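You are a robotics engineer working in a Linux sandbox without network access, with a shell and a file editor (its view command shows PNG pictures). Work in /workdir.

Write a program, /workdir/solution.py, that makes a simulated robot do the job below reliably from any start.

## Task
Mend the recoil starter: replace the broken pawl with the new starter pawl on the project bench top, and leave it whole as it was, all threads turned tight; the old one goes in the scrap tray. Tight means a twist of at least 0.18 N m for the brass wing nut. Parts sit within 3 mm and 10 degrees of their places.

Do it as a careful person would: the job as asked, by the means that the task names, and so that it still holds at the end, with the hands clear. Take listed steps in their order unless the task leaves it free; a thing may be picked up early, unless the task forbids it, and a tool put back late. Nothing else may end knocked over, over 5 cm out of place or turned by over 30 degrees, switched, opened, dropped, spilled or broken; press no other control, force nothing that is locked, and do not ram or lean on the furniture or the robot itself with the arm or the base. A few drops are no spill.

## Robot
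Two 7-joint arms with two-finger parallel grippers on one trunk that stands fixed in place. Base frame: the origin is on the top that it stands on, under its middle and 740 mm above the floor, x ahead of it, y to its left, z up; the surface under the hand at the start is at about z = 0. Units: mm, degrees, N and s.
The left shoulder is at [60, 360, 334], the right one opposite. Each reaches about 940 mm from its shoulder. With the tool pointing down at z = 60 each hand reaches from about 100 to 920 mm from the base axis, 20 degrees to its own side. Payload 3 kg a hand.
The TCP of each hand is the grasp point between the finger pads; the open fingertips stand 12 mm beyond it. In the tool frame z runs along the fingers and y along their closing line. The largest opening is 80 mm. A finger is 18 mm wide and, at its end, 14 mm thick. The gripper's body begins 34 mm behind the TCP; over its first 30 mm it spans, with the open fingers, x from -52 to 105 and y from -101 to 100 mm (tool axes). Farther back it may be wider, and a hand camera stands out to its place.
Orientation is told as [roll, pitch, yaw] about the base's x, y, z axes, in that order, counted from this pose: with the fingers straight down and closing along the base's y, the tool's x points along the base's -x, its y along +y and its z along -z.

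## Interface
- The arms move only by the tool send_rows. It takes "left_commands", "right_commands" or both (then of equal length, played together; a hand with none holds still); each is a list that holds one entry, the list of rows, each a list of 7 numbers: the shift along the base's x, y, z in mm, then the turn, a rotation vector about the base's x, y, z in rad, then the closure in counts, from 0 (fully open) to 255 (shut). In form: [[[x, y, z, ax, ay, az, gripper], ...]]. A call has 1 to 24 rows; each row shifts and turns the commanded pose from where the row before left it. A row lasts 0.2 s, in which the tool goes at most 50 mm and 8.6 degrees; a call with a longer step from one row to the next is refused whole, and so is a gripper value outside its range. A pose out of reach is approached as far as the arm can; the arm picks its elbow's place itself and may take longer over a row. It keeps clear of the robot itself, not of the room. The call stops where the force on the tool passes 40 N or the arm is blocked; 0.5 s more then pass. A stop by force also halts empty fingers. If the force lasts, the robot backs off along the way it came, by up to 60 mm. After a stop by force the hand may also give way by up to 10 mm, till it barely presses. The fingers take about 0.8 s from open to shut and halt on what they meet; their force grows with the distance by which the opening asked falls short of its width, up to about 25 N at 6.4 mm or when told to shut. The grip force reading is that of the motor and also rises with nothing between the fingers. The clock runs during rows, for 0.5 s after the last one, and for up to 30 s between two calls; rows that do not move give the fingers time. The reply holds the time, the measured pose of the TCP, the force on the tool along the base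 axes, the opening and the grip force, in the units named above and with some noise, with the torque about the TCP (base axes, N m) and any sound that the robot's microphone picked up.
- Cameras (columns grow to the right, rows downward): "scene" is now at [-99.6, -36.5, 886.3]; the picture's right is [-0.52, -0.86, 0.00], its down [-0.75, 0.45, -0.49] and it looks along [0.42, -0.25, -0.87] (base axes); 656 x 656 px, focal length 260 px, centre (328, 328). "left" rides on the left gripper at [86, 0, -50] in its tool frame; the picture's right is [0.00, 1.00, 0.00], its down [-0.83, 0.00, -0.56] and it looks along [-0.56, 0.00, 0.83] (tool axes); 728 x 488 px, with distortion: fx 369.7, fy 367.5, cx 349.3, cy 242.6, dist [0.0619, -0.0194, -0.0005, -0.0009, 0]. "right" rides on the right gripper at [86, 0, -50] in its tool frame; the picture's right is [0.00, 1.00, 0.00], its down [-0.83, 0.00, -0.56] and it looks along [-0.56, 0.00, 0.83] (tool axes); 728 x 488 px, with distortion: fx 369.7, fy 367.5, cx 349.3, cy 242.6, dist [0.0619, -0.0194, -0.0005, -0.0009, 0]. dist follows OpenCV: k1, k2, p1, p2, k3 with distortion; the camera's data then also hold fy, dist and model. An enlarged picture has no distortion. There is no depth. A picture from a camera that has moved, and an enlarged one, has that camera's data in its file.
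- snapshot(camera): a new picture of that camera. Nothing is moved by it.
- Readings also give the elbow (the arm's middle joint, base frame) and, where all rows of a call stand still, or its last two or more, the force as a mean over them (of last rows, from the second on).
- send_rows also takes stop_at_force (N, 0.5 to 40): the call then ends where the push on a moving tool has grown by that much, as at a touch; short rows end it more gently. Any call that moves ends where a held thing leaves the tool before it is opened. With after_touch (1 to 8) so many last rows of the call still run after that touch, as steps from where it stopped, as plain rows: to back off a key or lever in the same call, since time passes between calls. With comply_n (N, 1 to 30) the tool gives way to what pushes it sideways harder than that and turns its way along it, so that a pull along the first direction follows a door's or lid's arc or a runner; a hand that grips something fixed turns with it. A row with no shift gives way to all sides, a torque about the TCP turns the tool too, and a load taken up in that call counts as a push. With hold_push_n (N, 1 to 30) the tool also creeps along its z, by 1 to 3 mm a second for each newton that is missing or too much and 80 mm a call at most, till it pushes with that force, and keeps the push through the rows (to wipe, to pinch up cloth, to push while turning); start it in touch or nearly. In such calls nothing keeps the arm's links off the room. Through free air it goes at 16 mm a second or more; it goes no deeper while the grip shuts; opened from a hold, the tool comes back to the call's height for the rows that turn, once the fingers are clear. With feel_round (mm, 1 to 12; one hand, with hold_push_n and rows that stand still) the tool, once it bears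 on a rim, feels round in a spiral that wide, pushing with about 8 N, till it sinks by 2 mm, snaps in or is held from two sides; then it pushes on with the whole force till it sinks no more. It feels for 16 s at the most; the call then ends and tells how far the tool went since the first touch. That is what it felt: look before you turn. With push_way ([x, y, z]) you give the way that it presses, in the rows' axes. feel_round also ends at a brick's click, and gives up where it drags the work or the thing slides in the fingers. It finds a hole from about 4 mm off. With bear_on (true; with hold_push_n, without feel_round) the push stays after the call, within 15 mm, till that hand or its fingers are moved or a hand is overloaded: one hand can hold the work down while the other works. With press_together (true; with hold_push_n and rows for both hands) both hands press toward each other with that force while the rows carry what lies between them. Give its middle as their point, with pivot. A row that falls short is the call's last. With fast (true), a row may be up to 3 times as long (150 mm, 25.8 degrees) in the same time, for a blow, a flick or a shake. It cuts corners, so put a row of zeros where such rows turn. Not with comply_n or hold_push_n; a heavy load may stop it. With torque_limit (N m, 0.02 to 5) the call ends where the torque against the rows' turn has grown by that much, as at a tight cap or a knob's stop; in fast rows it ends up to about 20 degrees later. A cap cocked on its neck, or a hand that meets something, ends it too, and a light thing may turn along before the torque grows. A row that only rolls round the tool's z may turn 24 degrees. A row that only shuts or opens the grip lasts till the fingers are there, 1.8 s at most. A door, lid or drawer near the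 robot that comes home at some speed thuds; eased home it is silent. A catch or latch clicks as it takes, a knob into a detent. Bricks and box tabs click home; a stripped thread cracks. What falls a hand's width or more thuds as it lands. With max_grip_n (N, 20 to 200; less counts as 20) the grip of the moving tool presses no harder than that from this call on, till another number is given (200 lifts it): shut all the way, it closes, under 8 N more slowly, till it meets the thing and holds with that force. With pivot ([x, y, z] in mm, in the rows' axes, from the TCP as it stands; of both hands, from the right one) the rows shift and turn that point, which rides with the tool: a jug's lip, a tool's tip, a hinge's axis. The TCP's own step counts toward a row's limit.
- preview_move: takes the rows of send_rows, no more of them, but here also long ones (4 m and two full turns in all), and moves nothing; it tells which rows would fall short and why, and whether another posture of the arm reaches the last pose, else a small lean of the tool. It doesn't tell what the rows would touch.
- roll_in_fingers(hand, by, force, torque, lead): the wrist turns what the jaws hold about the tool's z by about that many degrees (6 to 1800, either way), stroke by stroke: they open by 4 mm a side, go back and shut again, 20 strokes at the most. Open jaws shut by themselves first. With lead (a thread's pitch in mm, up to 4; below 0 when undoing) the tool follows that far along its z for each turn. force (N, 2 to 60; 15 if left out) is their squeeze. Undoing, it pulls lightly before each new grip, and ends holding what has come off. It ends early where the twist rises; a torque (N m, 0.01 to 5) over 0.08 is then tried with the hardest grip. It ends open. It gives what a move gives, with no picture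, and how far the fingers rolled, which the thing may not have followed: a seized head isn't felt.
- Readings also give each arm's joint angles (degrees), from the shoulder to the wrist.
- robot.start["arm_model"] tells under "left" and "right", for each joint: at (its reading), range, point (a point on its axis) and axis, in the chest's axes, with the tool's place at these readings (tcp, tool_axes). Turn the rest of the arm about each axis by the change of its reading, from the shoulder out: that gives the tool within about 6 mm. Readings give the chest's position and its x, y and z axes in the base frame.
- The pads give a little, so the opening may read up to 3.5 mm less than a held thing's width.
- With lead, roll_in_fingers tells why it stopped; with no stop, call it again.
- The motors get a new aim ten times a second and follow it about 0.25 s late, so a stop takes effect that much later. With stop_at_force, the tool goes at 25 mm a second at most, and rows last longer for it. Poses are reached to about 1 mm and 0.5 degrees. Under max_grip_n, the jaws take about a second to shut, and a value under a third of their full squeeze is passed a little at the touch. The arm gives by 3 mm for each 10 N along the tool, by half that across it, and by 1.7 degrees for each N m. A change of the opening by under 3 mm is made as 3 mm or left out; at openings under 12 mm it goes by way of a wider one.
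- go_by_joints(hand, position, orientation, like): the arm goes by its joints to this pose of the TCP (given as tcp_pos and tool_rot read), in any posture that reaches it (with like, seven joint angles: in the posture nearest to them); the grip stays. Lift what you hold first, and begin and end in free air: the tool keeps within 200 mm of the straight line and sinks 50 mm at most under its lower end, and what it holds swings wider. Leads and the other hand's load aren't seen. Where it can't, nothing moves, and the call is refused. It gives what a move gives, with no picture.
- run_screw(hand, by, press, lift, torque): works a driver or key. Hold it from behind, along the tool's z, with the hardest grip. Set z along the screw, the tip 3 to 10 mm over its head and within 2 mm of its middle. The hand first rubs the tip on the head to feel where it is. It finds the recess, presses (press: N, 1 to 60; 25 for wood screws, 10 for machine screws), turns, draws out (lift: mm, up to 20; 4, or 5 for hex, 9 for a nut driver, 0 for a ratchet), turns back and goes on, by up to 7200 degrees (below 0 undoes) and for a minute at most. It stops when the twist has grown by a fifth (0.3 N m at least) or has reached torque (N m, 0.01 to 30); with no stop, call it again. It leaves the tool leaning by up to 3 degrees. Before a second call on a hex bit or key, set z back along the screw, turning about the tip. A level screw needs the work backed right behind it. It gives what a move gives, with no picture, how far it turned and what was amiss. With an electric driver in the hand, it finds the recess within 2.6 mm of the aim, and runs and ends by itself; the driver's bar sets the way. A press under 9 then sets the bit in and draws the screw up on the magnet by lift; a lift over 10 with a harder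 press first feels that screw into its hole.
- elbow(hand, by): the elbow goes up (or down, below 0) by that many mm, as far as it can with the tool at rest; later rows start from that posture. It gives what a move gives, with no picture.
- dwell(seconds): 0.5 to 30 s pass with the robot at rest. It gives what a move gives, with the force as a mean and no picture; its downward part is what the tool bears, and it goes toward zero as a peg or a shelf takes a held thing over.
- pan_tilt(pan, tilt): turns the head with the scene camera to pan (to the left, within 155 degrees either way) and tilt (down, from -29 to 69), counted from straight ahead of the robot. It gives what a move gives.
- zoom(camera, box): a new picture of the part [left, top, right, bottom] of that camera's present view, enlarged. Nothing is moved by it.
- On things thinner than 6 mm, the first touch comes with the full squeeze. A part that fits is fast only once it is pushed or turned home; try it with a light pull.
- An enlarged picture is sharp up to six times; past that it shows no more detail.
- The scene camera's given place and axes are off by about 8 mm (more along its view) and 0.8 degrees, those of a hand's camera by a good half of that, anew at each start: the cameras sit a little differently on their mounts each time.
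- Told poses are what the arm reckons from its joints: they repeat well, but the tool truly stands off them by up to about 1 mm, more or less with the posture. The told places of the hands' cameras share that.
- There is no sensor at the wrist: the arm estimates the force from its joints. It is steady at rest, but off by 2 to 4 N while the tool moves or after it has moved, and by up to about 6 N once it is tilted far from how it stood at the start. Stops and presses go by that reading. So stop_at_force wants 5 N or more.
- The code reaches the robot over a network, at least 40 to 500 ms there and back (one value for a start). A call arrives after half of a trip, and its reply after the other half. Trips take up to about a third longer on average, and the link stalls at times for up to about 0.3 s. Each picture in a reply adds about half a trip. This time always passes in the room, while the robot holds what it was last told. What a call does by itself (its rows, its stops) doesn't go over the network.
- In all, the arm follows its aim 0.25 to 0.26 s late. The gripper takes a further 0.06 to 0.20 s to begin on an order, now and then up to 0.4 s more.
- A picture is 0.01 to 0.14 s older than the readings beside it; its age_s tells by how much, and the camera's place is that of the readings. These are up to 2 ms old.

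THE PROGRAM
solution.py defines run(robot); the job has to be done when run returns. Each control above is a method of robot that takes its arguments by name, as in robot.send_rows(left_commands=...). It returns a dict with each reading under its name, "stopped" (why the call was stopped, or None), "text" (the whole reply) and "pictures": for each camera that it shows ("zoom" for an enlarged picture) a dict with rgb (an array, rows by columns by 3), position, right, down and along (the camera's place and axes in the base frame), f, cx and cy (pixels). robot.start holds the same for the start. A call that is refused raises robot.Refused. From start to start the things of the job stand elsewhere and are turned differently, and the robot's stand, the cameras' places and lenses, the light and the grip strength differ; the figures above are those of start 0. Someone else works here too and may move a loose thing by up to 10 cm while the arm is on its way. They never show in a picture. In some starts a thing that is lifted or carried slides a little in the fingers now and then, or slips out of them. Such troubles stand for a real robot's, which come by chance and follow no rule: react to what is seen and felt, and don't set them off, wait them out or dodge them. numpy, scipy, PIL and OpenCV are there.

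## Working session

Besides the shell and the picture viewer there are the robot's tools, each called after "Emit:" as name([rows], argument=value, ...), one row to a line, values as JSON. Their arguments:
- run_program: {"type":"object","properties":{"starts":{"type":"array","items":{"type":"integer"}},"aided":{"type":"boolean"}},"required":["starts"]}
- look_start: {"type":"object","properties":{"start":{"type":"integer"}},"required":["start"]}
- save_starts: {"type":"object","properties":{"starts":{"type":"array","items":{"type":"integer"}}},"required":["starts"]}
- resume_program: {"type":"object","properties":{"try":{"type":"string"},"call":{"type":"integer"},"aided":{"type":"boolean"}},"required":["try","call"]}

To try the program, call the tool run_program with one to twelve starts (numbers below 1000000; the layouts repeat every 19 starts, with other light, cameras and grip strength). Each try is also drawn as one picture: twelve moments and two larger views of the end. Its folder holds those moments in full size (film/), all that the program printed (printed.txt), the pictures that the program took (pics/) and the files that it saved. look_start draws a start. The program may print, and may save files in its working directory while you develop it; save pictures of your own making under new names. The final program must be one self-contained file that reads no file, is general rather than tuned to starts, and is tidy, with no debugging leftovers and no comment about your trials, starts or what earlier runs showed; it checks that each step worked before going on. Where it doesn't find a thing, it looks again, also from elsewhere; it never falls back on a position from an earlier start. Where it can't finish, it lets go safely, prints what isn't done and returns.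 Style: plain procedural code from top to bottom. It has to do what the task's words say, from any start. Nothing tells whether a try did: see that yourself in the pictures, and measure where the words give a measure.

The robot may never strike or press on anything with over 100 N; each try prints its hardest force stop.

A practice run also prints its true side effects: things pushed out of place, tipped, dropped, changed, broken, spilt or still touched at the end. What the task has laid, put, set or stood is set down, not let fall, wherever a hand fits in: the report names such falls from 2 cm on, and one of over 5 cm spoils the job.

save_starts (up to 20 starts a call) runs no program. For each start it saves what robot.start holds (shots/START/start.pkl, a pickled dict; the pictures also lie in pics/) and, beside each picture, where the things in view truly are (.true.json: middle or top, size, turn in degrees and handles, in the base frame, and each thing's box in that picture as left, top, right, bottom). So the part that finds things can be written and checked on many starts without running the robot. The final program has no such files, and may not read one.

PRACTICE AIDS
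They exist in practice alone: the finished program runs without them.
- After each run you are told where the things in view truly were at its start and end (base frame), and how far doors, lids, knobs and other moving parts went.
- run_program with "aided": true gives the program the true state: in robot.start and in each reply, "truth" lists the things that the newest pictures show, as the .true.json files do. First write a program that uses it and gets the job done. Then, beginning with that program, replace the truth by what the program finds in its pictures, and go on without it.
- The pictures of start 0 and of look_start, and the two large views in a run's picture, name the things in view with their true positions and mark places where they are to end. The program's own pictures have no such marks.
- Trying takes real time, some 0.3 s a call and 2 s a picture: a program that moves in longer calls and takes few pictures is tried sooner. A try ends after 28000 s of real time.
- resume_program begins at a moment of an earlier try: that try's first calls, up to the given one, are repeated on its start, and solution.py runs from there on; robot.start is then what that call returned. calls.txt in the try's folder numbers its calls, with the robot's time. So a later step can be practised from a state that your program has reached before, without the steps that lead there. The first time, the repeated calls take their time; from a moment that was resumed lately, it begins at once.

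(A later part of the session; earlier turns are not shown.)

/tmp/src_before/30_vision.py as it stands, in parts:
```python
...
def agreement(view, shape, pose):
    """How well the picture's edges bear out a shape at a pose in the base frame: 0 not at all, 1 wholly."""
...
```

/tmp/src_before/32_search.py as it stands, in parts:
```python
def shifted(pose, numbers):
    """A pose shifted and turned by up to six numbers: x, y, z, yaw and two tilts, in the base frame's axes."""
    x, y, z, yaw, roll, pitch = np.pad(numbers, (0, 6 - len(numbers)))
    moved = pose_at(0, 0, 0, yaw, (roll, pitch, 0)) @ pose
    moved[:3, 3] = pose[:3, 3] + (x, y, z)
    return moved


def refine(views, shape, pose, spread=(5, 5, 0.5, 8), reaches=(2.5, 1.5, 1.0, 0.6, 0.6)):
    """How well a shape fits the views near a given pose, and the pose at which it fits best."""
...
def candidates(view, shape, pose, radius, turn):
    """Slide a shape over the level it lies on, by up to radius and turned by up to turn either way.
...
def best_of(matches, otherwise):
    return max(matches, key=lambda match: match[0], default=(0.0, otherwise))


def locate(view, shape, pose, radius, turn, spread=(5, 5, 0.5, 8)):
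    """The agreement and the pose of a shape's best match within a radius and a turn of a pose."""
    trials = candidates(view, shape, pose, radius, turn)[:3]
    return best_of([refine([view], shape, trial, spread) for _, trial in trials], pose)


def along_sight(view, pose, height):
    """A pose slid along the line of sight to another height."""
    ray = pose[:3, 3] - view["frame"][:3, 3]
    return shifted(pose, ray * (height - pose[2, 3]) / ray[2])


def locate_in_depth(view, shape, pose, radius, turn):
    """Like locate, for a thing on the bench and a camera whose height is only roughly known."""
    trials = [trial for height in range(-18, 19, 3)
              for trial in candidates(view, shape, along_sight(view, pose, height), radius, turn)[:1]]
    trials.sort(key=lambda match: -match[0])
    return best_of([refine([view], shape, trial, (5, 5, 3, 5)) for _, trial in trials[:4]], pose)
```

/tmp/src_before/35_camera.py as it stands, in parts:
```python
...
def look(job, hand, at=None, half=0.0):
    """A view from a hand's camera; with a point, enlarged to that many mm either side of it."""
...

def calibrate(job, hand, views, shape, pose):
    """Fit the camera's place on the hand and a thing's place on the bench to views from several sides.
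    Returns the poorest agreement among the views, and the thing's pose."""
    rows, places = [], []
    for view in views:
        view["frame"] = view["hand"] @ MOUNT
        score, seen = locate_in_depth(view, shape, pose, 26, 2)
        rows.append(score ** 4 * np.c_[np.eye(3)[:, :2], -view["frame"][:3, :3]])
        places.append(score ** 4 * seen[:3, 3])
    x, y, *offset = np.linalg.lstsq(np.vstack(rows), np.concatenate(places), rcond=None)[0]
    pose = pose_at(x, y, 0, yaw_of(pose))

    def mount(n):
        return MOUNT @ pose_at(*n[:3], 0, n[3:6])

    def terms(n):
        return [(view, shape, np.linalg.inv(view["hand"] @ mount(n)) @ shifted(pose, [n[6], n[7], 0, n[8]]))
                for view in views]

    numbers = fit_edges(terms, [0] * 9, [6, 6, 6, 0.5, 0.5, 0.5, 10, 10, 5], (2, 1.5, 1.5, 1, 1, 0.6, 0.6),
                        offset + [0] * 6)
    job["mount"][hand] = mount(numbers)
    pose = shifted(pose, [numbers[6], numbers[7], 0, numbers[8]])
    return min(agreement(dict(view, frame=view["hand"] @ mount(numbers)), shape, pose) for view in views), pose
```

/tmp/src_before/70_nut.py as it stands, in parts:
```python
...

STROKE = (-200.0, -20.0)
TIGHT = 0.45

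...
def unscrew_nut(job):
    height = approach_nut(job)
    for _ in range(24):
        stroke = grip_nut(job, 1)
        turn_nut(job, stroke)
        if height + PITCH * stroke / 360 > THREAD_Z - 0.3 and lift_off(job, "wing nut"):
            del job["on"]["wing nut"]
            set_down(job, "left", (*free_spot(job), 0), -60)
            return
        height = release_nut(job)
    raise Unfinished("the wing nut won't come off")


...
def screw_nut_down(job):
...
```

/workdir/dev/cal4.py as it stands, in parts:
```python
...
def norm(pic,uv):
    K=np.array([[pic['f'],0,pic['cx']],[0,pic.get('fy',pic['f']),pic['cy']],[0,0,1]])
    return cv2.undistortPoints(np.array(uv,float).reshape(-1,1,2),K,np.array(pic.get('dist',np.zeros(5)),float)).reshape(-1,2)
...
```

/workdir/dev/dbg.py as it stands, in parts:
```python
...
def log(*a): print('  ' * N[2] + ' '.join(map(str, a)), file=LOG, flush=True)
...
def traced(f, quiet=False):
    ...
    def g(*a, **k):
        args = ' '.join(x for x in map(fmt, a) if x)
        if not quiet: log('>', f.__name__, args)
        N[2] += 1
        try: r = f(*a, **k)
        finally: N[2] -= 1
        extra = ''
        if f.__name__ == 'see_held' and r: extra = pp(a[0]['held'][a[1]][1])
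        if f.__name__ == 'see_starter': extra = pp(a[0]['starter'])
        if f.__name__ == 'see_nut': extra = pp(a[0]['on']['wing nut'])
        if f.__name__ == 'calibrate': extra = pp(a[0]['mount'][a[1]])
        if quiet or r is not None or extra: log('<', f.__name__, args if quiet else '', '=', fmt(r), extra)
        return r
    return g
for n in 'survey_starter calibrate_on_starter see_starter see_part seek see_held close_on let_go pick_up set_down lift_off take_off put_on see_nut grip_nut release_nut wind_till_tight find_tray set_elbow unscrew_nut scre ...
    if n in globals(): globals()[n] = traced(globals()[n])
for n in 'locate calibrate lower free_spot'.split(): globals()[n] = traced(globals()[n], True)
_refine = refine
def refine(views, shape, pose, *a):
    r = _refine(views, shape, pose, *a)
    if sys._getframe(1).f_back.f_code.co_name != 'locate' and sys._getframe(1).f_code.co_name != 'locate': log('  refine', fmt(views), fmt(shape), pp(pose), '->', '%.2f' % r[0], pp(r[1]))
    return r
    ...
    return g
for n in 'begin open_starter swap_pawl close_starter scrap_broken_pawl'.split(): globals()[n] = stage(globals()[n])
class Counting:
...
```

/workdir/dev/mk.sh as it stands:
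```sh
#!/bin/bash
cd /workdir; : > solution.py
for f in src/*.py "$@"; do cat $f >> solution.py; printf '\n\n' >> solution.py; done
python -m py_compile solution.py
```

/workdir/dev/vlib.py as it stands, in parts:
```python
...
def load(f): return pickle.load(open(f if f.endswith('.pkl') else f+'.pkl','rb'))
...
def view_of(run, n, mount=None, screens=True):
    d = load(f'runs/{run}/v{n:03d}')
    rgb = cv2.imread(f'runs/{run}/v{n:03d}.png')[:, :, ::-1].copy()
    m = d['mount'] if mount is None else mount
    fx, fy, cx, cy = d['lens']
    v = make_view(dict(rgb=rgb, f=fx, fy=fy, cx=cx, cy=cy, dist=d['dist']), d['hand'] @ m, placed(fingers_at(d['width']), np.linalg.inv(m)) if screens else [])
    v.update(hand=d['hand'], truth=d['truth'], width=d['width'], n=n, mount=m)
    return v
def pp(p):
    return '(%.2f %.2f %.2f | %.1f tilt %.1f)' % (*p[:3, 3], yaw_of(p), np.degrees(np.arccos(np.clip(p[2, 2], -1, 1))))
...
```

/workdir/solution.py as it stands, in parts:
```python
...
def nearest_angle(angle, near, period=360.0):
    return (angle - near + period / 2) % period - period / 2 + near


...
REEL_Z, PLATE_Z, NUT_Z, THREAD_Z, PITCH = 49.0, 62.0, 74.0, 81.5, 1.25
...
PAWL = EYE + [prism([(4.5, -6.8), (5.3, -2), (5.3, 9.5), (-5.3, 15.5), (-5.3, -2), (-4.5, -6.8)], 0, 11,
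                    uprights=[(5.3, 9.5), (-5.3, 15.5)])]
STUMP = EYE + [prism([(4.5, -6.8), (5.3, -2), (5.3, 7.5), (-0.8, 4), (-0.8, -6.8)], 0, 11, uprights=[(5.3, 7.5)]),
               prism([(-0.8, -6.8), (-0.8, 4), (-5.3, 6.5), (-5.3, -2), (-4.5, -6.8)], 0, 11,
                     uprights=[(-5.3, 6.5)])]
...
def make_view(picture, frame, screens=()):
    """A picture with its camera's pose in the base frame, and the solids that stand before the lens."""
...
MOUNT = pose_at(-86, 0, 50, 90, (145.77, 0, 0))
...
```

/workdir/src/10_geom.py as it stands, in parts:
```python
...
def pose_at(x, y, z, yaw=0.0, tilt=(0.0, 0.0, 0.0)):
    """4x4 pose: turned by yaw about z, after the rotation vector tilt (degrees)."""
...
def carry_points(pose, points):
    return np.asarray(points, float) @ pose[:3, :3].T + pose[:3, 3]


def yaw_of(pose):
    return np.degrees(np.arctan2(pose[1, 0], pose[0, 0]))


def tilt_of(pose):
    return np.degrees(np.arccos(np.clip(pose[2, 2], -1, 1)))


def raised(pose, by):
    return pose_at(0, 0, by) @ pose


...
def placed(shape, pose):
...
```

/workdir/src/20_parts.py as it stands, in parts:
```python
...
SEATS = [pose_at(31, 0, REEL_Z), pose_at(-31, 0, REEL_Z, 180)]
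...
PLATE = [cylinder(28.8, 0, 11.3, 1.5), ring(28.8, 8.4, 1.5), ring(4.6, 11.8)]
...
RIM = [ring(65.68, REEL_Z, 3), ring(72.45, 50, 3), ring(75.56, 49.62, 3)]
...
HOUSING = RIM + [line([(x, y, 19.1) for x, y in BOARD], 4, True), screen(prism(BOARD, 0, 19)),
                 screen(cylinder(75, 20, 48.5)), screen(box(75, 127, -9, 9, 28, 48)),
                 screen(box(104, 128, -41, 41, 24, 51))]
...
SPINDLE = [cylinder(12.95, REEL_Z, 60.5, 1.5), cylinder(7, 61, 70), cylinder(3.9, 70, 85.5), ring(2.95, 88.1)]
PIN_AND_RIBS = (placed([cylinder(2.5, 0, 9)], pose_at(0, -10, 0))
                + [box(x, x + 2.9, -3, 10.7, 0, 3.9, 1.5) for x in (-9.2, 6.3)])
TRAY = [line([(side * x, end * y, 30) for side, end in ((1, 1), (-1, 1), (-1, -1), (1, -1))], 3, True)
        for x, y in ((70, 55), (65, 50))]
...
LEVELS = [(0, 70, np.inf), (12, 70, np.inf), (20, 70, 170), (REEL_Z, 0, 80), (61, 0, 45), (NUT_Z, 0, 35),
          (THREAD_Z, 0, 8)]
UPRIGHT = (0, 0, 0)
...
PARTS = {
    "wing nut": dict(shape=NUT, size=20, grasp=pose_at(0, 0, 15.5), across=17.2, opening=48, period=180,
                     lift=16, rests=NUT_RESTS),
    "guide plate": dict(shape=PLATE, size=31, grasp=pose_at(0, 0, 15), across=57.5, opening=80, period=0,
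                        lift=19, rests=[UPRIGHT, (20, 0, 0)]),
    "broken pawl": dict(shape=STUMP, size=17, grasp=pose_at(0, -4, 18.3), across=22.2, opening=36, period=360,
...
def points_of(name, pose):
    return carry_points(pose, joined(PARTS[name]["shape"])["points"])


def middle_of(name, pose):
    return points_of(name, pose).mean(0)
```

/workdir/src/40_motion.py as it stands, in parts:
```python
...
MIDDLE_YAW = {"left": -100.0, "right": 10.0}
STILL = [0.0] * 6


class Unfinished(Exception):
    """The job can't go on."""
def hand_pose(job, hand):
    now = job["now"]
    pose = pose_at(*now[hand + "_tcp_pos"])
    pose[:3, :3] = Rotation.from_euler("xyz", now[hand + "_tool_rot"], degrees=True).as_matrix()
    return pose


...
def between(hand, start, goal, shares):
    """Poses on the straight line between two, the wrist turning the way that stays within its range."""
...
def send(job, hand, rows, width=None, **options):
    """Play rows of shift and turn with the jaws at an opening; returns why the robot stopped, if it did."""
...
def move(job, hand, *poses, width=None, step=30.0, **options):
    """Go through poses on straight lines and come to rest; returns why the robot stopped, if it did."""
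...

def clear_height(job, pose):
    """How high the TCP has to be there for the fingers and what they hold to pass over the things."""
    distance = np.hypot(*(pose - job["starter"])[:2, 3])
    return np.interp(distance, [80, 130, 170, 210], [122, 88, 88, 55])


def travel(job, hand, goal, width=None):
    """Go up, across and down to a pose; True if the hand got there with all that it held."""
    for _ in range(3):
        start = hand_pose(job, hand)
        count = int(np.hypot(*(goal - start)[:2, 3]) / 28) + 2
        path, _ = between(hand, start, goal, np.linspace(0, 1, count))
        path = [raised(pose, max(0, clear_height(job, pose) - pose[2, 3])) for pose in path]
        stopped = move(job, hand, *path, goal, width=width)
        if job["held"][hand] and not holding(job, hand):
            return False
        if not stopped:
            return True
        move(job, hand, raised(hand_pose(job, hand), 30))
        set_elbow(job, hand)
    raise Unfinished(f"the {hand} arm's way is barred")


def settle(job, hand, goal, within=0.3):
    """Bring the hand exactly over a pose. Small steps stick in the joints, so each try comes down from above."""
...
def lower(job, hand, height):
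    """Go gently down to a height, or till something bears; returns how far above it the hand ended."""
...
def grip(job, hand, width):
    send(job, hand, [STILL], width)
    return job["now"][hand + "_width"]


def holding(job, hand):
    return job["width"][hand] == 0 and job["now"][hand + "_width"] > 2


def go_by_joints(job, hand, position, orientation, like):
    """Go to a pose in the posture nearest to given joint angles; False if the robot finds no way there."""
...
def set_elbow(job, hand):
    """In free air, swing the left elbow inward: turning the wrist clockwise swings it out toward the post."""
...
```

```bash
cd /workdir && sed -i 's/^NUT_RESTS = .*/NUT_RESTS = [UPRIGHT, (90, 0, 0), (88, 17, -17), (88, -17, 17), (133, 0, 0), (180, 0, 0)]/' src/20_parts.py && cat > src/50_find.py <<'E'
# ---------------------------------------------------------------- finding things

SURE, CERTAIN = 0.55, 0.7
LOOSELY = (3, 3, 2, 8, 6, 6), (2.5, 1.5, 1.5, 1, 0.6, 0.6)
LOOKOUTS = {"left": [(320, -130, 250, -70), (300, -220, 250, -10), (240, -60, 220, -60), (330, -100, 220, -150),
                     (250, 20, 220, -190)],
            "right": [(420, -400, 220, -20), (380, -300, 220, -30), (450, -520, 220, 20), (290, -230, 220, 80)]}


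def starter_shape(job, without=None):
    """The starter with the parts that are on it now."""
    shape = HOUSING + SPINDLE + [piece for seat in SEATS for piece in placed(PIN_AND_RIBS, seat)]
    for name, pose in job["on"].items():
        if name != without:
            shape = shape + placed(PARTS[name]["shape"], pose)
    return shape


def behind(view, shape, pose):
    """The view with a shape at a pose counted among what hides other things."""
    return dict(view, screens=view["screens"] + placed(shape, np.linalg.inv(view["frame"]) @ pose))


def look_past_load(job, hand):
    view = look(job, hand)
    if job["held"][hand]:
        name, held = job["held"][hand]
        view = behind(view, PARTS[name]["shape"], view["hand"] @ held)
    return view


def look_closely(job, hand, name, pose, margin):
    view = look(job, hand, middle_of(name, pose), PARTS[name]["size"] + margin)
    return behind(view, starter_shape(job), job["starter"])


def views_from_above(job, hand):
    """Go from lookout to lookout; yields each view, and the place on the bench in its middle."""
    for lookout in LOOKOUTS[hand]:
        here = hand_pose(job, hand)
        move(job, hand, raised(here, max(0, 200 - here[2, 3])), pose_at(*lookout))
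        view = look_past_load(job, hand)
        yield view, pose_at(*carry_points(view["hand"], [100, 0, 0])[:2], 0)


def survey_starter(job):
    for view, ahead in views_from_above(job, "left"):
        _, pose = locate(view, RIM, ahead, 240, 0, (8, 8, 4))
        _, pose = locate_in_depth(view, RIM, pose, 12, 0)
        score, pose = locate(view, HOUSING, pose, 4, 180, (8, 8, 4, 5))
        if score > SURE:
            job["starter"] = pose_at(*pose[:2, 3], 0, yaw_of(pose))
            return
    raise Unfinished("the starter can't be found")


def calibrate_on_starter(job):
    """Look at the starter from several sides, to learn its place and that of the left camera on its hand."""
    for _ in range(3):
        survey_starter(job)
        x, y = job["starter"][:2, 3]
        travel(job, "left", pose_at(x, y, 190, -60))
        set_elbow(job, "left")
        views = [look(job, "left")]
        for dx, dy, z, yaw in (-10, 45, 135, -5), (35, -20, 135, -60), (-15, 30, 135, -120), (0, 0, 130, -185):
            travel(job, "left", pose_at(x + dx, y + dy, z, yaw))
            views.append(look(job, "left"))
        shape = HOUSING + placed(PLATE[:1], job["on"]["guide plate"])
        score, mount, pose = calibrate(views, shape, job["starter"])
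        if score > CERTAIN:
            job["mount"]["left"], job["starter"] = mount, pose
            return
    raise Unfinished("the starter can't be made out")


def see_starter(job):
    """Note where the starter stands now, from where the left hand is. Returns the view, or None
    if it had to be sought from elsewhere."""
    view = look_past_load(job, "left")
    _, pose = locate(view, RIM, job["starter"], 14, 0)
    score, pose = locate(view, HOUSING, pose, 2, 8)
    if score < CERTAIN:
        survey_starter(job)
        return None
    _, job["starter"] = refine([view], starter_shape(job, "wing nut"), pose, (2, 2, 0.5, 2), (1, 0.6, 0.6))
    return view


def survey_tray(job):
    for view, ahead in views_from_above(job, "right"):
        _, pose = locate(view, TRAY, ahead, 180, 90, (8, 8, 4, 5))
        score, pose = locate_in_depth(view, TRAY, pose, 12, 3)
        if score > SURE:
            job["tray"] = pose_at(*pose[:2, 3], 0, yaw_of(pose))
            return
    raise Unfinished("the scrap tray can't be found")


def calibrate_on_tray(job):
    """Look at the tray from several sides, to learn its place and that of the right camera on its hand."""
    for _ in range(3):
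        survey_tray(job)
        x, y = job["tray"][:2, 3]
        views = []
        for dx, dy, z, yaw in (0, 0, 170, 0), (-20, -20, 130, 70), (10, 20, 130, -70):
            travel(job, "right", pose_at(x + dx, y + dy, z, yaw))
            views.append(look(job, "right"))
        score, mount, pose = calibrate(views, TRAY, job["tray"])
        if score > SURE:
            job["mount"]["right"], job["tray"] = mount, pose
            return
    raise Unfinished("the scrap tray can't be made out")


def lying(name, pose, rest, level):
    """A part's pose when it rests in a given way on a level, with its middle over that of another pose."""
    rested = pose_at(0, 0, 0, yaw_of(pose), rest)
    points = points_of(name, rested)
    return shifted(rested, [*(middle_of(name, pose) - points.mean(0))[:2], level - points[:, 2].min()])


def turns_of(name, rest):
    return PARTS[name]["period"] / 2 if rest == UPRIGHT else 180


def is_another_part(job, name, pose):
    known = {**job["at"], **{other: job["starter"] @ home for other, home in job["on"].items()}}
    return any(np.linalg.norm(middle_of(name, pose) - middle_of(other, there)) < 8
               for other, there in known.items() if other != name)


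def match_part(job, view, name, near, radius):
    """The agreement and the pose of a part's best match along the line of sight to a pose,
    on whatever and in whichever way it may lie."""
    shape, middle, trials = PARTS[name]["shape"], pose_at(*middle_of(name, near)), []
    for level, inner, outer in LEVELS:
        shift = (along_sight(view, middle, level + 7) - middle)[:2, 3]
        if inner - radius < np.hypot(*((middle - job["starter"])[:2, 3] + shift)) < outer + radius:
            for rest in PARTS[name]["rests"]:
                pose = lying(name, shifted(near, shift), rest, level)
                trials += candidates(view, shape, pose, radius, turns_of(name, rest))[:1]
    trials.sort(key=lambda match: -match[0])
    matches = [refine([view], shape, pose, *LOOSELY) for _, pose in trials[:6]]
    return best_of([match for match in matches if not is_another_part(job, name, match[1])], near)


def see_part(job, hand, name):
    """Look closely for a part where it is thought to be, and note its pose; True if it is there."""
    part, near = PARTS[name], job["at"][name]
    view = look_closely(job, hand, name, near, 12)
    score, pose = locate(view, part["shape"], near, 12, min(30, part["period"] / 2))
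    if score < CERTAIN:
        other, elsewhere = match_part(job, view, name, near, 12)
        if other > score + 0.05:
            score, pose = other, elsewhere
    if score > SURE:
        job["at"][name] = pose
    return score > SURE


def scan(job, hand, name, view, near):
    """The best match of a part far around a pose: likely places are picked in a wide view and enlarged."""
    shape, best, seen = PARTS[name]["shape"], (0.0, near), []
    areas = [(near, 6, 180), (shifted(near, (job["starter"] - near)[:2, 3]), 58, 70)]
    for rests in PARTS[name]["rests"][:1], PARTS[name]["rests"][1:]:
        hints = [hint for rest in rests for middle, level, radius in areas
                 for hint in candidates(view, shape, lying(name, middle, rest, level), radius, turns_of(name, rest))]
        for _, hint in sorted(hints, key=lambda match: -match[0])[:4 * len(rests)]:
            place = along_sight(view, hint, 0)[:2, 3]
            if best[0] < CERTAIN and all(np.hypot(*(place - other)) > 12 for other in seen):
                seen.append(place)
                match = match_part(job, look_closely(job, hand, name, hint, 18), name, hint, 10)
                best = best_of([best, match], near)
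        if best[0] > CERTAIN:
            break
    return best


def seek(job, hand, name):
    """Look for a loose part from above, from one side after another and then farther afield; note its pose."""
    near, matches = job["at"][name], []
    for turn in 35, -85, 80:
        travel(job, hand, pose_at(*near[:2, 3], 190, MIDDLE_YAW[hand] + turn) @ pose_at(-20, 0, 0), 80)
        matches.append(scan(job, hand, name, look(job, hand), near))
        if matches[-1][0] > CERTAIN:
            break
    else:
        for view, ahead in views_from_above(job, hand):
            matches.append(scan(job, hand, name, view, shifted(near, (ahead - near)[:2, 3])))
            if matches[-1][0] > CERTAIN:
                break
    score, job["at"][name] = best_of(matches, near)
    if score < SURE:
        raise Unfinished(f"the {name} can't be found")


def match_held(view, name, pose):
    """The agreement and the pose of a part that may have slid or swung in the fingers from a pose."""
    shape, trials = PARTS[name]["shape"], [pose]
    for swing in 0, -12, 12:
        swung = view["hand"] @ pose_at(0, 0, -7, 0, (0, swing, 0)) @ pose_at(0, 0, 7) @ np.linalg.inv(view["hand"])
        trials += [trial for _, trial in candidates(view, shape, swung @ pose, 8, min(30, PARTS[name]["period"]))[:1]]
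    return best_of([refine([view], shape, trial, *LOOSELY) for trial in trials], pose)


def see_held(job, hand):
    """Note how the part lies in the fingers; False if it can't be made out there."""
    name, held = job["held"][hand]
    if not holding(job, hand):
        return False
    pose = hand_pose(job, hand) @ held
    score, pose = match_held(look_closely(job, hand, name, pose, 6), name, pose)
    if score > SURE:
        job["held"][hand] = name, np.linalg.inv(hand_pose(job, hand)) @ pose
    return score > SURE
E
python - <<'E'
p='/workdir/src/35_camera.py'; s=open(p).read()
s=s.replace("def calibrate(job, hand, views, shape, pose):","def calibrate(views, shape, pose):")
s=s.replace("Returns the poorest agreement among the views, and the thing's pose.","Returns the poorest agreement among the views, the camera's mount and the thing's pose.")
s=s[:s.index('    job["mount"][hand] = mount(numbers)')]+'''    pose = shifted(pose, [numbers[6], numbers[7], 0, numbers[8]])
    score = min(agreement(dict(view, frame=view["hand"] @ mount(numbers)), shape, pose) for view in views)
    return score, mount(numbers), pose
'''
open(p,'w').write(s)
E
cat dev/q1.py; cat > dev/q5.py <<'E'
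exec(open('/workdir/dev/vlib.py').read())
import sys,re,time
for run in sys.argv[1:]:
    run=run.split('/')[-1]
    L=open(f'runs/{run}/log.txt').read()
    print('==',run)
    for m in re.finditer(r'> see_held.*\n\s*look v(\d+)',L):
        n=int(m.group(1)); v=view_of(run,n); j=load(f'runs/{run}/v{n:03d}'); name,h=j['job']['held'][j['side']]
        v=behind(v,starter_shape(j['job']),j['job']['starter'])
        t=time.time(); s,p=match_held(v,name,v['hand']@h); t=time.time()-t
        s0,p0=refine([v],PARTS[name]['shape'],v['hand']@h,(3,3,1.5,8,4,4),(4,2.5,1.5,1,.6,.6))
        I=np.linalg.inv(v['hand'])
        print(n,name[:9],'%.2f'%s,pp(I@p),'| old %.2f'%s0,pp(I@p0) if np.abs(p-p0)[:3,3].max()>.4 else '')
E
python dev/q5.py runs/020_start{33,34,35}
```

```text
exec(open('/workdir/dev/vlib.py').read())
import time,sys
for run in sys.argv[1:]:
    run=run[5:]
    t0=time.time()
    view=view_of(run,1,MOUNT)
    ahead = pose_at(*carry_points(view["hand"], [110, 0, 0])[:2], 0)
    s0, pose = locate(view, RIM, ahead, 240, 0, (8,8,4))
    s1, pose = locate_in_depth(view, RIM, pose, 12, 0)
    s2, pose = locate(view, HOUSING, pose, 4, 180, (8, 8, 4, 5))
    t1=time.time()
    V=[view_of(run,n,MOUNT) for n in range(2,7)]
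    job=dict(mount=dict(left=MOUNT))
    plate = placed(PLATE[:1], pose_at(0,0,PLATE_Z))
    s,p = calibrate(job, "left", V, HOUSING + plate, pose_at(*pose[:2,3],0,yaw_of(pose)))
    E=np.linalg.inv(MOUNT)@job['mount']['left']
    print(run,'%.2f %.2f %.2f'%(s0,s1,s2),pp(pose),'%.2f'%s,pp(p),[t['centre'][:2] for t in V[0]['truth'] if t['name']=='guide plate'],E[:3,3],Rotation.from_matrix(E[:3,:3]).as_rotvec(degrees=True),'%.1f %.1f'%(t1-t0,time.time()-t1))
    R=[n for n in range(7,200) if os.path.exists(f'runs/{run}/v{n:03d}.pkl') and load(f'runs/{run}/v{n:03d}')['side']=='right'][:4]
    if R:
        view=view_of(run,R[0],MOUNT)
        s0, pose = locate(view, TRAY, pose_at(*carry_points(view["hand"], [90, 0, 0])[:2], 0), 170, 90, (8, 8, 4, 5))
        s1, pose = locate_in_depth(view, TRAY, pose, 12, 3)
        V=[view_of(run,n,MOUNT) for n in R[1:]]
        s,p = calibrate(job, "right", V, TRAY, pose_at(*pose[:2,3],0,yaw_of(pose)))
        E=np.linalg.inv(MOUNT)@job['mount']['right']
        print('    tray %.2f %.2f'%(s0,s1),pp(pose),'%.2f'%s,pp(p),[t['centre'][:2] for t in V[0]['truth'] if t['name']=='scrap tray' and 'centre' in t],E[:3,3],Rotation.from_matrix(E[:3,:3]).as_rotvec(degrees=True))
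== 020_start33
24 wing nut 0.75 (-0.94 -0.06 -16.42 | 168.2 tilt 0.9) | old 0.45 
26 guide pla 0.88 (1.19 -0.18 -16.26 | 82.6 tilt 0.8) | old 0.88 
30 broken pa 0.83 (5.04 4.57 -19.44 | -13.1 tilt 1.4) | old 0.85 
32 new pawl 0.91 (3.35 -0.18 -15.80 | -11.7 tilt 0.9) | old 0.91 
34 new pawl 0.83 (3.19 -0.19 -15.69 | -11.8 tilt 0.8) | old 0.83 
36 new pawl 0.88 (2.54 -0.50 -15.01 | -12.7 tilt 1.0) | old 0.88 
38 guide pla 0.88 (-0.92 -0.13 -14.74 | 108.9 tilt 0.5) | old 0.87 
40 guide pla 0.91 (-0.94 -0.00 -14.76 | 108.9 tilt 0.6) | old 0.91 
42 wing nut 0.75 (-0.71 0.05 -15.51 | 179.8 tilt 1.1) | old 0.75 
44 wing nut 0.84 (-1.65 -0.09 -16.88 | 168.3 tilt 1.2) | old 0.52 
65 broken pa 0.87 (0.22 -4.52 -19.06 | 180.0 tilt 1.7) | old 0.85 
66 broken pa 0.94 (0.72 -4.30 -19.36 | -177.2 tilt 2.9) | old 0.92 
== 020_start34
23 wing nut 0.67 (-0.35 -0.03 -16.60 | -0.5 tilt 0.9) | old 0.67 
25 guide pla 0.88 (0.70 -0.15 -14.80 | 22.9 tilt 0.8) | old 0.88 
29 broken pa 0.84 (0.48 4.70 -19.08 | -0.7 tilt 1.4) | old 0.85 
31 new pawl 0.79 (2.53 -0.15 -15.67 | -12.1 tilt 0.9) | old 0.79 
33 new pawl 0.78 (3.43 -0.31 -16.15 | -14.3 tilt 1.0) | old 0.78 
35 guide pla 0.85 (-0.36 0.02 -14.68 | 48.8 tilt 0.4) | old 0.85 
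37 guide pla 0.87 (-0.34 0.06 -14.69 | 48.8 tilt 0.4) | old 0.87 
39 wing nut 0.68 (-0.32 -0.00 -15.85 | -0.5 tilt 0.8) | old 0.68 
41 wing nut 0.71 (-0.30 0.03 -15.82 | 0.2 tilt 0.8) | old 0.71 
62 broken pa 0.85 (0.63 7.42 -19.25 | -2.9 tilt 5.1) | old 0.34 (-0.31 3.14 -18.57 | 3.3 tilt 2.5)
63 broken pa 0.89 (-0.27 7.57 -18.87 | -2.9 tilt 3.8) | old 0.31 (-0.15 2.83 -18.67 | 4.7 tilt 2.6)
== 020_start35
23 wing nut 0.65 (-0.61 -0.05 -14.65 | 1.0 tilt 1.0) | old 0.65 
25 guide pla 0.86 (0.58 -0.13 -15.85 | 49.4 tilt 0.6) | old 0.85 
29 broken pa 0.80 (0.80 4.83 -18.84 | 1.7 tilt 1.7) | old 0.80 
31 new pawl 0.83 (2.23 -0.14 -16.09 | -11.4 tilt 1.0) | old 0.83 
33 new pawl 0.83 (1.72 -0.15 -15.79 | -11.1 tilt 1.2) | old 0.83 
35 guide pla 0.81 (-0.11 -0.11 -15.27 | 74.1 tilt 0.5) | old 0.81 
37 guide pla 0.87 (2.71 0.03 -15.65 | 74.1 tilt 0.5) | old 0.86 
39 guide pla 0.88 (2.78 0.05 -15.68 | 74.1 tilt 0.5) | old 0.87 
41 wing nut 0.67 (-0.52 -0.05 -15.60 | -0.2 tilt 1.2) | old 0.68 
43 wing nut 0.75 (-0.52 -0.04 -17.08 | -0.6 tilt 0.6) | old 0.76 
65 broken pa 0.84 (-0.28 5.16 -16.53 | -5.8 tilt 2.7) | old 0.83 (-0.91 5.28 -16.51 | -2.2 tilt 2.3)
66 broken pa 0.88 (-1.59 5.40 -15.83 | -3.2 tilt 2.3) | old 0.86 
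```

```bash
cd /workdir && cat > src/60_handle.py <<'E'
# ---------------------------------------------------------------- taking and placing parts
# A grasp is the hand's pose, the opening on the way there, and the width at which the jaws meet the part.

EASY_YAW = {"left": -85.0, "right": 25.0}
WRIST_RANGE = (-205.0, 15.0)
TIP_FROM, TIP_TO = -18.0, 42.0


def proper_grasp(hand, name, pose):
    """The grasp on an upright part with which it can be put in its place, turned the way that suits the wrist."""
    part, easy = PARTS[name], EASY_YAW[hand]
    goal = pose @ part["grasp"]
    yaw = nearest_angle(yaw_of(goal), easy, 180) if part["period"] else easy
    return pose_at(*goal[:3, 3], yaw), part["opening"], part["across"]


def grasp_across(name, pose, yaw, height, lean=0.0):
    """A grasp over the middle of a part, however it lies, with the TCP at a height."""
    goal = pose_at(*middle_of(name, pose)[:2], height, yaw, (0, lean, 0))
    goal = shifted(goal, (goal @ pose_at(0, 0, height - middle_of(name, pose)[2]) - goal)[:2, 3] / 2)
    x, y, _ = carry_points(np.linalg.inv(goal), points_of(name, pose)).T
    y = y[abs(x) < 10]
    return goal @ pose_at(0, (y.min() + y.max()) / 2, 0), min(80, np.ptp(y) + 13), np.ptp(y)


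def clashes(job, name, goal, opening):
    """How many points of the open fingers and the gripper's underside would lie in things other than a part."""
    finger = np.array(np.meshgrid(np.linspace(-10, 10, 7), opening / 2 + np.linspace(-1, 15, 6), [-13, -7, 0, 8]))
    finger = finger.reshape(3, -1).T
    body = np.array(np.meshgrid(np.linspace(-105, 52, 24), np.linspace(-100, 100, 30), 33)).reshape(3, -1).T
    points = carry_points(goal, np.vstack([finger, finger * (1, -1, 1), body]))
    solids = placed(starter_shape(job), job["starter"])
    solids += [piece for other, pose in job["at"].items() if other != name
               for piece in placed(PARTS[other]["shape"], pose)]
    return sum(((points @ piece["planes"][:, :3].T + piece["planes"][:, 3]).max(1) < 0).sum()
               for piece in solids if "planes" in piece)


def choose_grasp(job, hand, name):
    """The proper grasp on a loose part; if it has fallen over or is hemmed in, the narrowest that has room."""
    pose = job["at"][name]
    proper = proper_grasp(hand, name, pose)
    if tilt_of(pose) < 10 and not clashes(job, name, *proper[:2]):
        return proper
    heights = points_of(name, pose)[:, 2]
    grasps = [grasp_across(name, pose, MIDDLE_YAW[hand] + turn, tips + 12)
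              for tips in np.linspace(heights.min() + 2, heights.mean() - 1, 3) for turn in range(-95, 85, 10)]
    return min(grasps, key=lambda grasp: 5 * clashes(job, name, *grasp[:2]) + grasp[0][2, 3] + grasp[2])


def close_on(job, hand, name, pose, grasp):
    """Come down round a part that lies at a pose and shut the jaws; True if they have it."""
    goal, opening, across = grasp
    move(job, hand, raised(goal, max(16, (hand_pose(job, hand) - goal)[2, 3])), raised(goal, 16), width=opening)
    settle(job, hand, raised(goal, 16), 0.6)
    if lower(job, hand, goal[2, 3]) < 2.5 and abs(grip(job, hand, 0) - across) < 3.5:
        job["held"][hand] = name, np.linalg.inv(hand_pose(job, hand)) @ pose
        return True
    grip(job, hand, opening)
    move(job, hand, raised(hand_pose(job, hand), 30))
    return False


def lift_off(job, hand):
    """Draw the held part gently up, clear of any pin or stud; True unless it is held back."""
    name, _ = job["held"][hand]
    top = hand_pose(job, hand)[2, 3] + PARTS[name]["lift"]
    for _ in range(2):
        count = int(top - hand_pose(job, hand)[2, 3]) + 1
        if not send(job, hand, [[0, 0, 1, 0, 0, 0]] * count + [STILL], stop_at_force=6) or not holding(job, hand):
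            job["on"].pop(name, None)
            job["at"].pop(name, None)
            return True
    return False


def open_jaws(job, hand):
    job["held"][hand], (name, _) = None, job["held"][hand]
    grip(job, hand, min(80, max(PARTS[name]["opening"], job["now"][hand + "_width"] + 12)))
    move(job, hand, raised(hand_pose(job, hand), 35))


def let_go(job, hand):
    """Open the jaws, rise clear and see where the part lies now, also if it had slipped out before."""
    name, held = job["held"][hand]
    job["at"][name], kept = hand_pose(job, hand) @ held, holding(job, hand)
    open_jaws(job, hand)
    if not (kept and see_part(job, hand, name)):
        seek(job, hand, name)


def pick_up(job, hand, name):
    """Take a loose part from wherever it lies."""
    for _ in range(6):
        goal, opening, _ = choose_grasp(job, hand, name)
        travel(job, hand, raised(goal, 40), opening)
        if not see_part(job, hand, name):
            seek(job, hand, name)
        elif close_on(job, hand, name, job["at"][name], choose_grasp(job, hand, name)):
            if lift_off(job, hand) and holding(job, hand):
                return
            let_go(job, hand)
    raise Unfinished(f"the {name} can't be picked up")


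def free_spot(job, name):
    """A clear place on the bench between the arms, as near to the starter as may be."""
    spots = np.array([(x, y) for x in range(180, 281, 10) for y in range(-100, 71, 10)
                      if np.hypot(x - 60, y - 360) > 365])
    way = np.hypot(*(spots - job["starter"][:2, 3]).T)
    room = np.minimum(way - 180, np.hypot(*(spots - job["board"][:2, 3]).T) - 110)
    for other, pose in job["at"].items():
        room = np.minimum(room, np.hypot(*(spots - pose[:2, 3]).T) - PARTS[other]["size"] - PARTS[name]["size"] - 30)
    return (*spots[np.argmax(np.minimum(room, 0) - 0.01 * way)], 0)


def set_down(job, hand, place, yaw, lean=0.0):
    """Lower the held part onto a point and let go of it; True if it stayed in the fingers till then."""
    name, held = job["held"][hand]
    goal = pose_at(*place, yaw, (0, lean, 0))
    lowest = min(points_of(name, goal @ held)[:, 2].min(), carry_points(goal, [(-9, 0, -12), (9, 0, -12)])[:, 2].min())
    goal = raised(goal, place[2] - lowest)
    kept = holding(job, hand) and travel(job, hand, raised(goal, 12))
    if kept:
        lower(job, hand, goal[2, 3] - 3)
        kept = holding(job, hand)
    let_go(job, hand)
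    return kept


def set_aside(job, yaw=EASY_YAW["left"]):
    """Put what the left hand holds on a clear place of the bench, fetching it again if it slips out."""
    name, _ = job["held"]["left"]
    for _ in range(6):
        if set_down(job, "left", free_spot(job, name), yaw):
            return
        pick_up(job, "left", name)
    raise Unfinished(f"the {name} keeps slipping out of the fingers")


def hover_over(job, goal_of):
    """Bring the left hand to a pose that depends on the starter's, and see that the starter is there.
    False if the hand lost what it held."""
    for _ in range(4):
        if not travel(job, "left", goal_of(job["starter"])):
            return False
        before = job["starter"]
        if see_starter(job) and np.linalg.norm((job["starter"] - before)[:3, 3]) < 8:
            return True
    raise Unfinished("the starter can't be made out")


def take_off(job, name):
    """Lift a part off the starter and stand it on the bench."""
    def grasp(starter):
        return proper_grasp("left", name, starter @ job["on"][name])

    for _ in range(4):
        grip(job, "left", PARTS[name]["opening"])
        hover_over(job, lambda starter: raised(grasp(starter)[0], 48))
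        if close_on(job, "left", name, job["starter"] @ job["on"][name], grasp(job["starter"])):
            if lift_off(job, "left"):
                set_aside(job)
                return
            open_jaws(job, "left")
    raise Unfinished(f"the {name} won't come off")


def hand_for(job, pose):
    """The left hand's pose that brings the held part to a pose."""
    name, held = job["held"]["left"]
    if tilt_of(held) < 2.5:
        held = pose_at(*carry_points(held, [0, 0, 5]), yaw_of(held)) @ pose_at(0, 0, -5)
    yaw = yaw_of(pose @ np.linalg.inv(held))
    if PARTS[name]["period"] == 180 or not (PARTS[name]["period"] or within_wrist_range(yaw)):
        pose = pose @ pose_at(0, 0, 0, nearest_angle(yaw, MIDDLE_YAW["left"], PARTS[name]["period"] or 1) - yaw)
    return pose @ np.linalg.inv(held)


def within_wrist_range(yaw):
    return WRIST_RANGE[0] < nearest_angle(yaw, MIDDLE_YAW["left"]) < WRIST_RANGE[1]


def held_properly(job):
    """See whether the part in the left hand lies near enough to its proper grasp to be put in its place."""
    if not see_held(job, "left"):
        return False
    name, held = job["held"]["left"]
    off = held @ PARTS[name]["grasp"]
    return (tilt_of(off) < 8 and np.hypot(*off[:2, 3]) < 7 and -7 < off[2, 3] < 2.5
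            and abs(job["now"]["left_width"] - PARTS[name]["across"]) < 4)


def is_home(job, name, home):
    off = np.linalg.inv(job["starter"] @ home) @ job["at"][name]
    turn = nearest_angle(yaw_of(off), 0, PARTS[name]["period"]) if PARTS[name]["period"] == 360 else 0
    return np.hypot(*off[:2, 3]) < 2.2 and abs(off[2, 3]) < 2.2 and max(tilt_of(off), abs(turn)) < 7


def lower_onto(job, home):
    """Carry the held part over its pin or stud and lower it there; True if it went all the way down."""
    name, _ = job["held"]["left"]
    lift = PARTS[name]["lift"] - (home[2, 3] - NUT_Z if name == "wing nut" else 0)

    def above(starter, by):
        return raised(hand_for(job, starter @ home), by)

    for _ in range(3):
        if not hover_over(job, lambda starter: above(starter, max(lift + 8, 90 - home[2, 3]))):
            return False
        if move(job, "left", above(job["starter"], lift + 4)) or not held_properly(job):
            return False
        settle(job, "left", above(job["starter"], lift))
        if lower(job, "left", above(job["starter"], -1.5)[2, 3]) < 3 or not holding(job, "left"):
            return True
        move(job, "left", raised(hand_pose(job, "left"), lift))
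    return False


def put_on(job, name, home):
    """Fetch a loose part and fit it at a pose on the starter. Where it lies badly in the fingers,
    it is set down and taken anew."""
    for _ in range(10):
        pick_up(job, "left", name)
        proper = held_properly(job)
        if proper and not within_wrist_range(yaw_of(hand_for(job, job["starter"] @ home))):
            set_aside(job, WRIST_RANGE[1])
        elif (proper and lower_onto(job, home)) or not holding(job, "left"):
            let_go(job, "left")
        else:
            set_aside(job)
        if is_home(job, name, home):
            job["on"][name] = np.linalg.inv(job["starter"]) @ job["at"].pop(name)
            return
    raise Unfinished(f"the {name} won't go on")
E
cat > src/80_job.py <<'E'
# ---------------------------------------------------------------- the job

RIGHT_REST = pose_at(430, -620, 350)
RIGHT_ASIDE = [339, -765, 352], [0, 0, 14], [17, -25, -65, 125, -25, 70, -50]
RIGHT_READY = [430, -620, 350], [0, 0, 0], [-35, -15, 0, 135, 0, 60, -35]
RIGHT_CROSSING = pose_at(290, -220, 125, 25)
LEFT_REST = [pose_at(250, 0, 300, -60), pose_at(230, 180, 500, -45)]


def find_the_things(job):
    """Move the right hand aside, and find the starter and the new pawl."""
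    move(job, "right", RIGHT_REST)
    go_by_joints(job, "right", *RIGHT_ASIDE)
    move(job, "left", pose_at(350, -120, hand_pose(job, "left")[2, 3]))
    calibrate_on_starter(job)
    job["at"]["new pawl"] = pose_at(230, -100, 12)
    seek(job, "left", "new pawl")
    job["board"] = job["at"]["new pawl"]


def open_the_starter(job):
    unscrew_nut(job)
    take_off(job, "guide plate")


def swap_the_pawl(job):
    """See which of the two pawls is the broken one, take it out and put the new one in its seat."""
    for turn in 90, 50, 130:
        hover_over(job, lambda starter: pose_at(*starter[:2, 3], 122, nearest_angle(yaw_of(starter) + turn, -95, 180)))
        view = behind(look(job, "left", carry_points(job["starter"], [0, 0, 55]), 36), SPINDLE, job["starter"])
        leads = [refine([view], STUMP, job["starter"] @ seat, (0.5, 0.5, 0.3, 2))[0]
                 - refine([view], PAWL, job["starter"] @ seat, (0.5, 0.5, 0.3, 2))[0] for seat in SEATS]
        if min(leads) < -0.05 and max(leads) > 0.05:
            break
    else:
        raise Unfinished("the broken pawl can't be told from the sound one")
    seat = SEATS[np.argmax(leads)]
    job["on"].update({"broken pawl": seat, "sound pawl": SEATS[np.argmin(leads)]})
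    take_off(job, "broken pawl")
    put_on(job, "new pawl", seat)


def close_the_starter(job):
    put_on(job, "guide plate", pose_at(0, 0, PLATE_Z))
    put_on(job, "wing nut", pose_at(0, 0, THREAD_Z, 38))
    screw_nut_down(job)


def hover_over_tray(job):
    """Bring the right hand over the tray and see that it is there; False if the hand lost what it held."""
    for _ in range(4):
        if not travel(job, "right", pose_at(*job["tray"][:2, 3], 85, 0) @ pose_at(-15, 0, 0)):
            return False
        score, pose = locate(look_past_load(job, "right"), TRAY, job["tray"], 20, 10)
        if score > SURE:
            job["tray"] = pose
            return True
        survey_tray(job)
    raise Unfinished("the scrap tray can't be made out")


def scrap_the_broken_pawl(job):
    """The left arm makes room, and the right one, which reaches the tray, lays the broken pawl in it."""
    name = "broken pawl"
    travel(job, "left", LEFT_REST[0])
    move(job, "left", LEFT_REST[1])
    go_by_joints(job, "right", *RIGHT_READY)
    calibrate_on_tray(job)
    for _ in range(6):
        crossing = job["at"][name][1, 3] > RIGHT_CROSSING[1, 3]
        if crossing and hand_pose(job, "right")[1, 3] < RIGHT_CROSSING[1, 3]:
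            travel(job, "right", RIGHT_CROSSING)
        pick_up(job, "right", name)
        if (not crossing or travel(job, "right", RIGHT_CROSSING)) and hover_over_tray(job):
            set_down(job, "right", (*job["tray"][:2, 3], 4), 0)
        else:
            let_go(job, "right")
        x, y, z = carry_points(np.linalg.inv(job["tray"]), middle_of(name, job["at"][name]))
        if abs(x) < 65 and abs(y) < 50 and z < 25:
            move(job, "right", raised(hand_pose(job, "right"), 100))
            return
    raise Unfinished("the broken pawl won't stay in the scrap tray")


def stand_back(job):
    """Lay down whatever is still in a hand, and raise the hands."""
    for hand in "left", "right":
        if holding(job, hand):
            lower(job, hand, 14)
        grip(job, hand, min(80, job["now"][hand + "_width"] + 14))
        here = hand_pose(job, hand)
        move(job, hand, raised(here, max(0, 200 - here[2, 3])))


def run(robot):
    job = {"robot": robot, "now": robot.start, "starter": None, "tray": None, "board": None, "twists": [],
           "mount": {"left": MOUNT, "right": MOUNT}, "width": {"left": 80, "right": 80},
           "lens": {hand: make_view(robot.start["pictures"][hand], MOUNT) for hand in ("left", "right")},
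           "held": {"left": None, "right": None}, "at": {},
           "on": {"guide plate": pose_at(0, 0, PLATE_Z), "wing nut": pose_at(0, 0, NUT_Z)}}
    steps = [find_the_things, open_the_starter, swap_the_pawl, close_the_starter, scrap_the_broken_pawl]
    for number, step in enumerate(steps):
        try:
            step(job)
        except (Unfinished, robot.Refused) as reason:
            left_over = ", ".join(later.__name__.replace("_", " ") for later in steps[number:])
            print(f"Stopped, as {reason}. Not done: {left_over}.")
            stand_back(job)
            return
    print("Done: the new pawl is in, the starter is closed and the broken pawl lies in the scrap tray.")
E
python - <<'E'
p='/workdir/src/70_nut.py'; s=open(p).read()
s=s.replace('''and lift_off(job, "wing nut"):
            del job["on"]["wing nut"]
            set_down(job, "left", (*free_spot(job), 0), -60)
''','''and lift_off(job, "left"):
            set_aside(job)
''')
open(p,'w').write(s)
p='/workdir/src/40_motion.py'; s=open(p).read()
s=s.replace('''def clear_height(job, pose):
    """How high the TCP has to be there for the fingers and what they hold to pass over the things."""
    distance = np.hypot(*(pose - job["starter"])[:2, 3])
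    return np.interp(distance, [80, 130, 170, 210], [122, 88, 88, 55])
''','''def clear_height(job, hand, pose):
    """How high the TCP has to be there to pass over the things. A part is carried no higher than it must be."""
    distance = np.hypot(*(pose - job["starter"])[:2, 3])
    return np.interp(distance, [80, 130, 170, 210], [122, 88, 88, 55] if job["held"][hand] else [122, 122, 110, 90])
''')
s=s.replace("clear_height(job, pose) - pose","clear_height(job, hand, pose) - pose")
s=s.replace('''        if not stopped:
            return True
        move(job, hand, raised(hand_pose(job, hand), 30))''','''        if not stopped and np.linalg.norm((hand_pose(job, hand) - goal)[:3, 3]) < 10:
            return True
        move(job, hand, raised(hand_pose(job, hand), 30))''')
s=s.replace('''    for _ in range(3):
        gap = hand_pose(job, hand)[2, 3] - height
        count = int(gap / 1.3) + 1
        if gap < 1.2 or not send(job, hand, [[0, 0, -gap / count, 0, 0, 0]] * count, stop_at_force=6):
            break
''','''    for _ in range(3):
        gap = hand_pose(job, hand)[2, 3] - height
        count = int(gap / 1.3) + 1
        if gap < 1.2 or not send(job, hand, [[0, 0, -gap / count, 0, 0, 0]] * count, stop_at_force=6):
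            break
        if job["held"][hand] and not holding(job, hand):
            break
''')
open(p,'w').write(s)
p='/workdir/dev/dbg.py'; s=open(p).read()
s=s.replace("'survey_starter calibrate_on_starter see_starter see_part seek see_held close_on let_go pick_up set_down lift_off take_off put_on see_nut grip_nut release_nut wind_till_tight find_tray set_elbow unscrew_nut screw_nut_down stand_up go_by_joints'","'survey_starter calibrate_on_starter see_starter see_part seek see_held close_on let_go pick_up set_down lift_off take_off put_on see_nut grip_nut release_nut wind_till_tight survey_tray calibrate_on_tray hover_over_tray set_elbow unscrew_nut screw_nut_down stand_up go_by_joints set_aside lower_onto held_properly is_home stand_back'")
s=s.replace("'locate calibrate lower free_spot'","'locate locate_in_depth calibrate lower free_spot match_part match_held scan choose_grasp'")
s=s.replace("        if f.__name__ == 'calibrate': extra = pp(a[0]['mount'][a[1]])\n","        if f.__name__ == 'see_part' and r: extra = pp(a[0]['at'][a[2]])\n        if f.__name__ == 'seek': extra = pp(a[0]['at'][a[2]])\n")
s=s.replace("'begin open_starter swap_pawl close_starter scrap_broken_pawl'","'find_the_things open_the_starter swap_the_pawl close_the_starter scrap_the_broken_pawl'")
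s=s.replace("""    if sys._getframe(1).f_back.f_code.co_name != 'locate' and sys._getframe(1).f_code.co_name != 'locate':""","""    if not {sys._getframe(1).f_back.f_code.co_name, sys._getframe(1).f_code.co_name} & {'locate', 'locate_in_depth', 'match_part', 'match_held'}:""")
open(p,'w').write(s)
E
dev/mk.sh dev/dbg.py; python -m pyflakes solution.py 2>&1 | head; awk 'length>120{print FILENAME": "FNR}' src/*.py
```

```text
python3.13: No module named pyflakes
```

```bash
cd /workdir && python - <<'E'
def sub(p,*pairs):
    s=open(p).read()
    for a,b in zip(pairs[::2],pairs[1::2]):
        assert s.count(a)==1,(p,a,s.count(a)); s=s.replace(a,b)
    open(p,'w').write(s)
open('/workdir/dev/sub.py','w').write('''def sub(p,*pairs):
    p='/workdir/'+p; s=open(p).read()
    for a,b in zip(pairs[::2],pairs[1::2]):
        assert s.count(a)==1,(p,a,s.count(a)); s=s.replace(a,b)
    open(p,'w').write(s)
''')
sub('src/60_handle.py',
'''    goal = shifted(goal, (goal @ pose_at(0, 0, height - middle_of(name, pose)[2]) - goal)[:2, 3] / 2)
''','',
'''    job["held"][hand], (name, _) = None, job["held"][hand]
''','''    name, _ = job["held"][hand]
    job["held"][hand] = None
''',
'''    yaw = yaw_of(pose @ np.linalg.inv(held))
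    if PARTS[name]["period"] == 180 or not (PARTS[name]["period"] or within_wrist_range(yaw)):
        pose = pose @ pose_at(0, 0, 0, nearest_angle(yaw, MIDDLE_YAW["left"], PARTS[name]["period"] or 1) - yaw)
''','''    if PARTS[name]["period"] < 360:
        yaw = yaw_of(pose @ np.linalg.inv(held))
        pose = pose @ pose_at(0, 0, 0, nearest_angle(yaw, np.mean(STROKE), 180) - yaw)
''',
'''def is_home(job, name, home):
    off = np.linalg.inv(job["starter"] @ home) @ job["at"][name]
    turn = nearest_angle(yaw_of(off), 0, PARTS[name]["period"]) if PARTS[name]["period"] == 360 else 0
    return np.hypot(*off[:2, 3]) < 2.2 and abs(off[2, 3]) < 2.2 and max(tilt_of(off), abs(turn)) < 7


''','',
'''        if is_home(job, name, home):
            job["on"][name] = np.linalg.inv(job["starter"]) @ job["at"].pop(name)
            return
''','''        off = np.linalg.inv(job["starter"] @ home) @ job["at"][name]
        turn = abs(yaw_of(off)) if PARTS[name]["period"] == 360 else 0
        if np.linalg.norm(off[:3, 3]) < 2.5 and max(tilt_of(off), turn) < 7:
            job["on"][name] = home @ pose_at(0, 0, 0, yaw_of(off))
            del job["at"][name]
            return
''',
'WRIST_RANGE = (-205.0, 15.0)\n','WRIST_RANGE, STROKE = (-205.0, 15.0), (-200.0, -20.0)\n')
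sub('src/70_nut.py','STROKE = (-200.0, -20.0)\n','')
sub('src/40_motion.py',
'''    """Go up, across and down to a pose; True if the hand got there with all that it held."""
    for _ in range(3):
        start = hand_pose(job, hand)
        count = int(np.hypot(*(goal - start)[:2, 3]) / 28) + 2
        path, _ = between(hand, start, goal, np.linspace(0, 1, count))
''','''    """Go up, across and down to a pose; False if the hand lost what it held on the way."""
    for _ in range(3):
        stations, path = [hand_pose(job, hand), goal], []
        if hand == "right" and (stations[0][1, 3] > CROSSING[1]) != (goal[1, 3] > CROSSING[1]):
            halfway = between(hand, *stations, [0.5])[0][0]
            stations.insert(1, shifted(halfway, CROSSING - halfway[:2, 3]))
        for start, end in zip(stations, stations[1:]):
            path += between(hand, start, end, np.linspace(0, 1, int(np.hypot(*(end - start)[:2, 3]) / 28) + 2))[0]
''',
'STILL = [0.0] * 6\n','STILL = [0.0] * 6\nCROSSING = np.array([290.0, -200.0])  # the right hand changes sides here, well short of the leaflet\n')
sub('src/50_find.py','''        move(job, hand, raised(here, max(0, 200 - here[2, 3])), pose_at(*lookout))
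''','''        move(job, hand, raised(here, max(0, 200 - here[2, 3])))
        travel(job, hand, pose_at(*lookout))
''')
sub('src/80_job.py','RIGHT_CROSSING = pose_at(290, -220, 125, 25)\n','',
'''        crossing = job["at"][name][1, 3] > RIGHT_CROSSING[1, 3]
        if crossing and hand_pose(job, "right")[1, 3] < RIGHT_CROSSING[1, 3]:
            travel(job, "right", RIGHT_CROSSING)
''','','''        if (not crossing or travel(job, "right", RIGHT_CROSSING)) and hover_over_tray(job):''','''        if hover_over_tray(job):''',
'"starter": None, "tray": None, "board": None,','"starter": np.eye(4), "tray": None, "board": None,')
E
dev/mk.sh dev/dbg.py; awk 'length>120{print FILENAME": "FNR}' src/*.py
```

```text
(no output)
```

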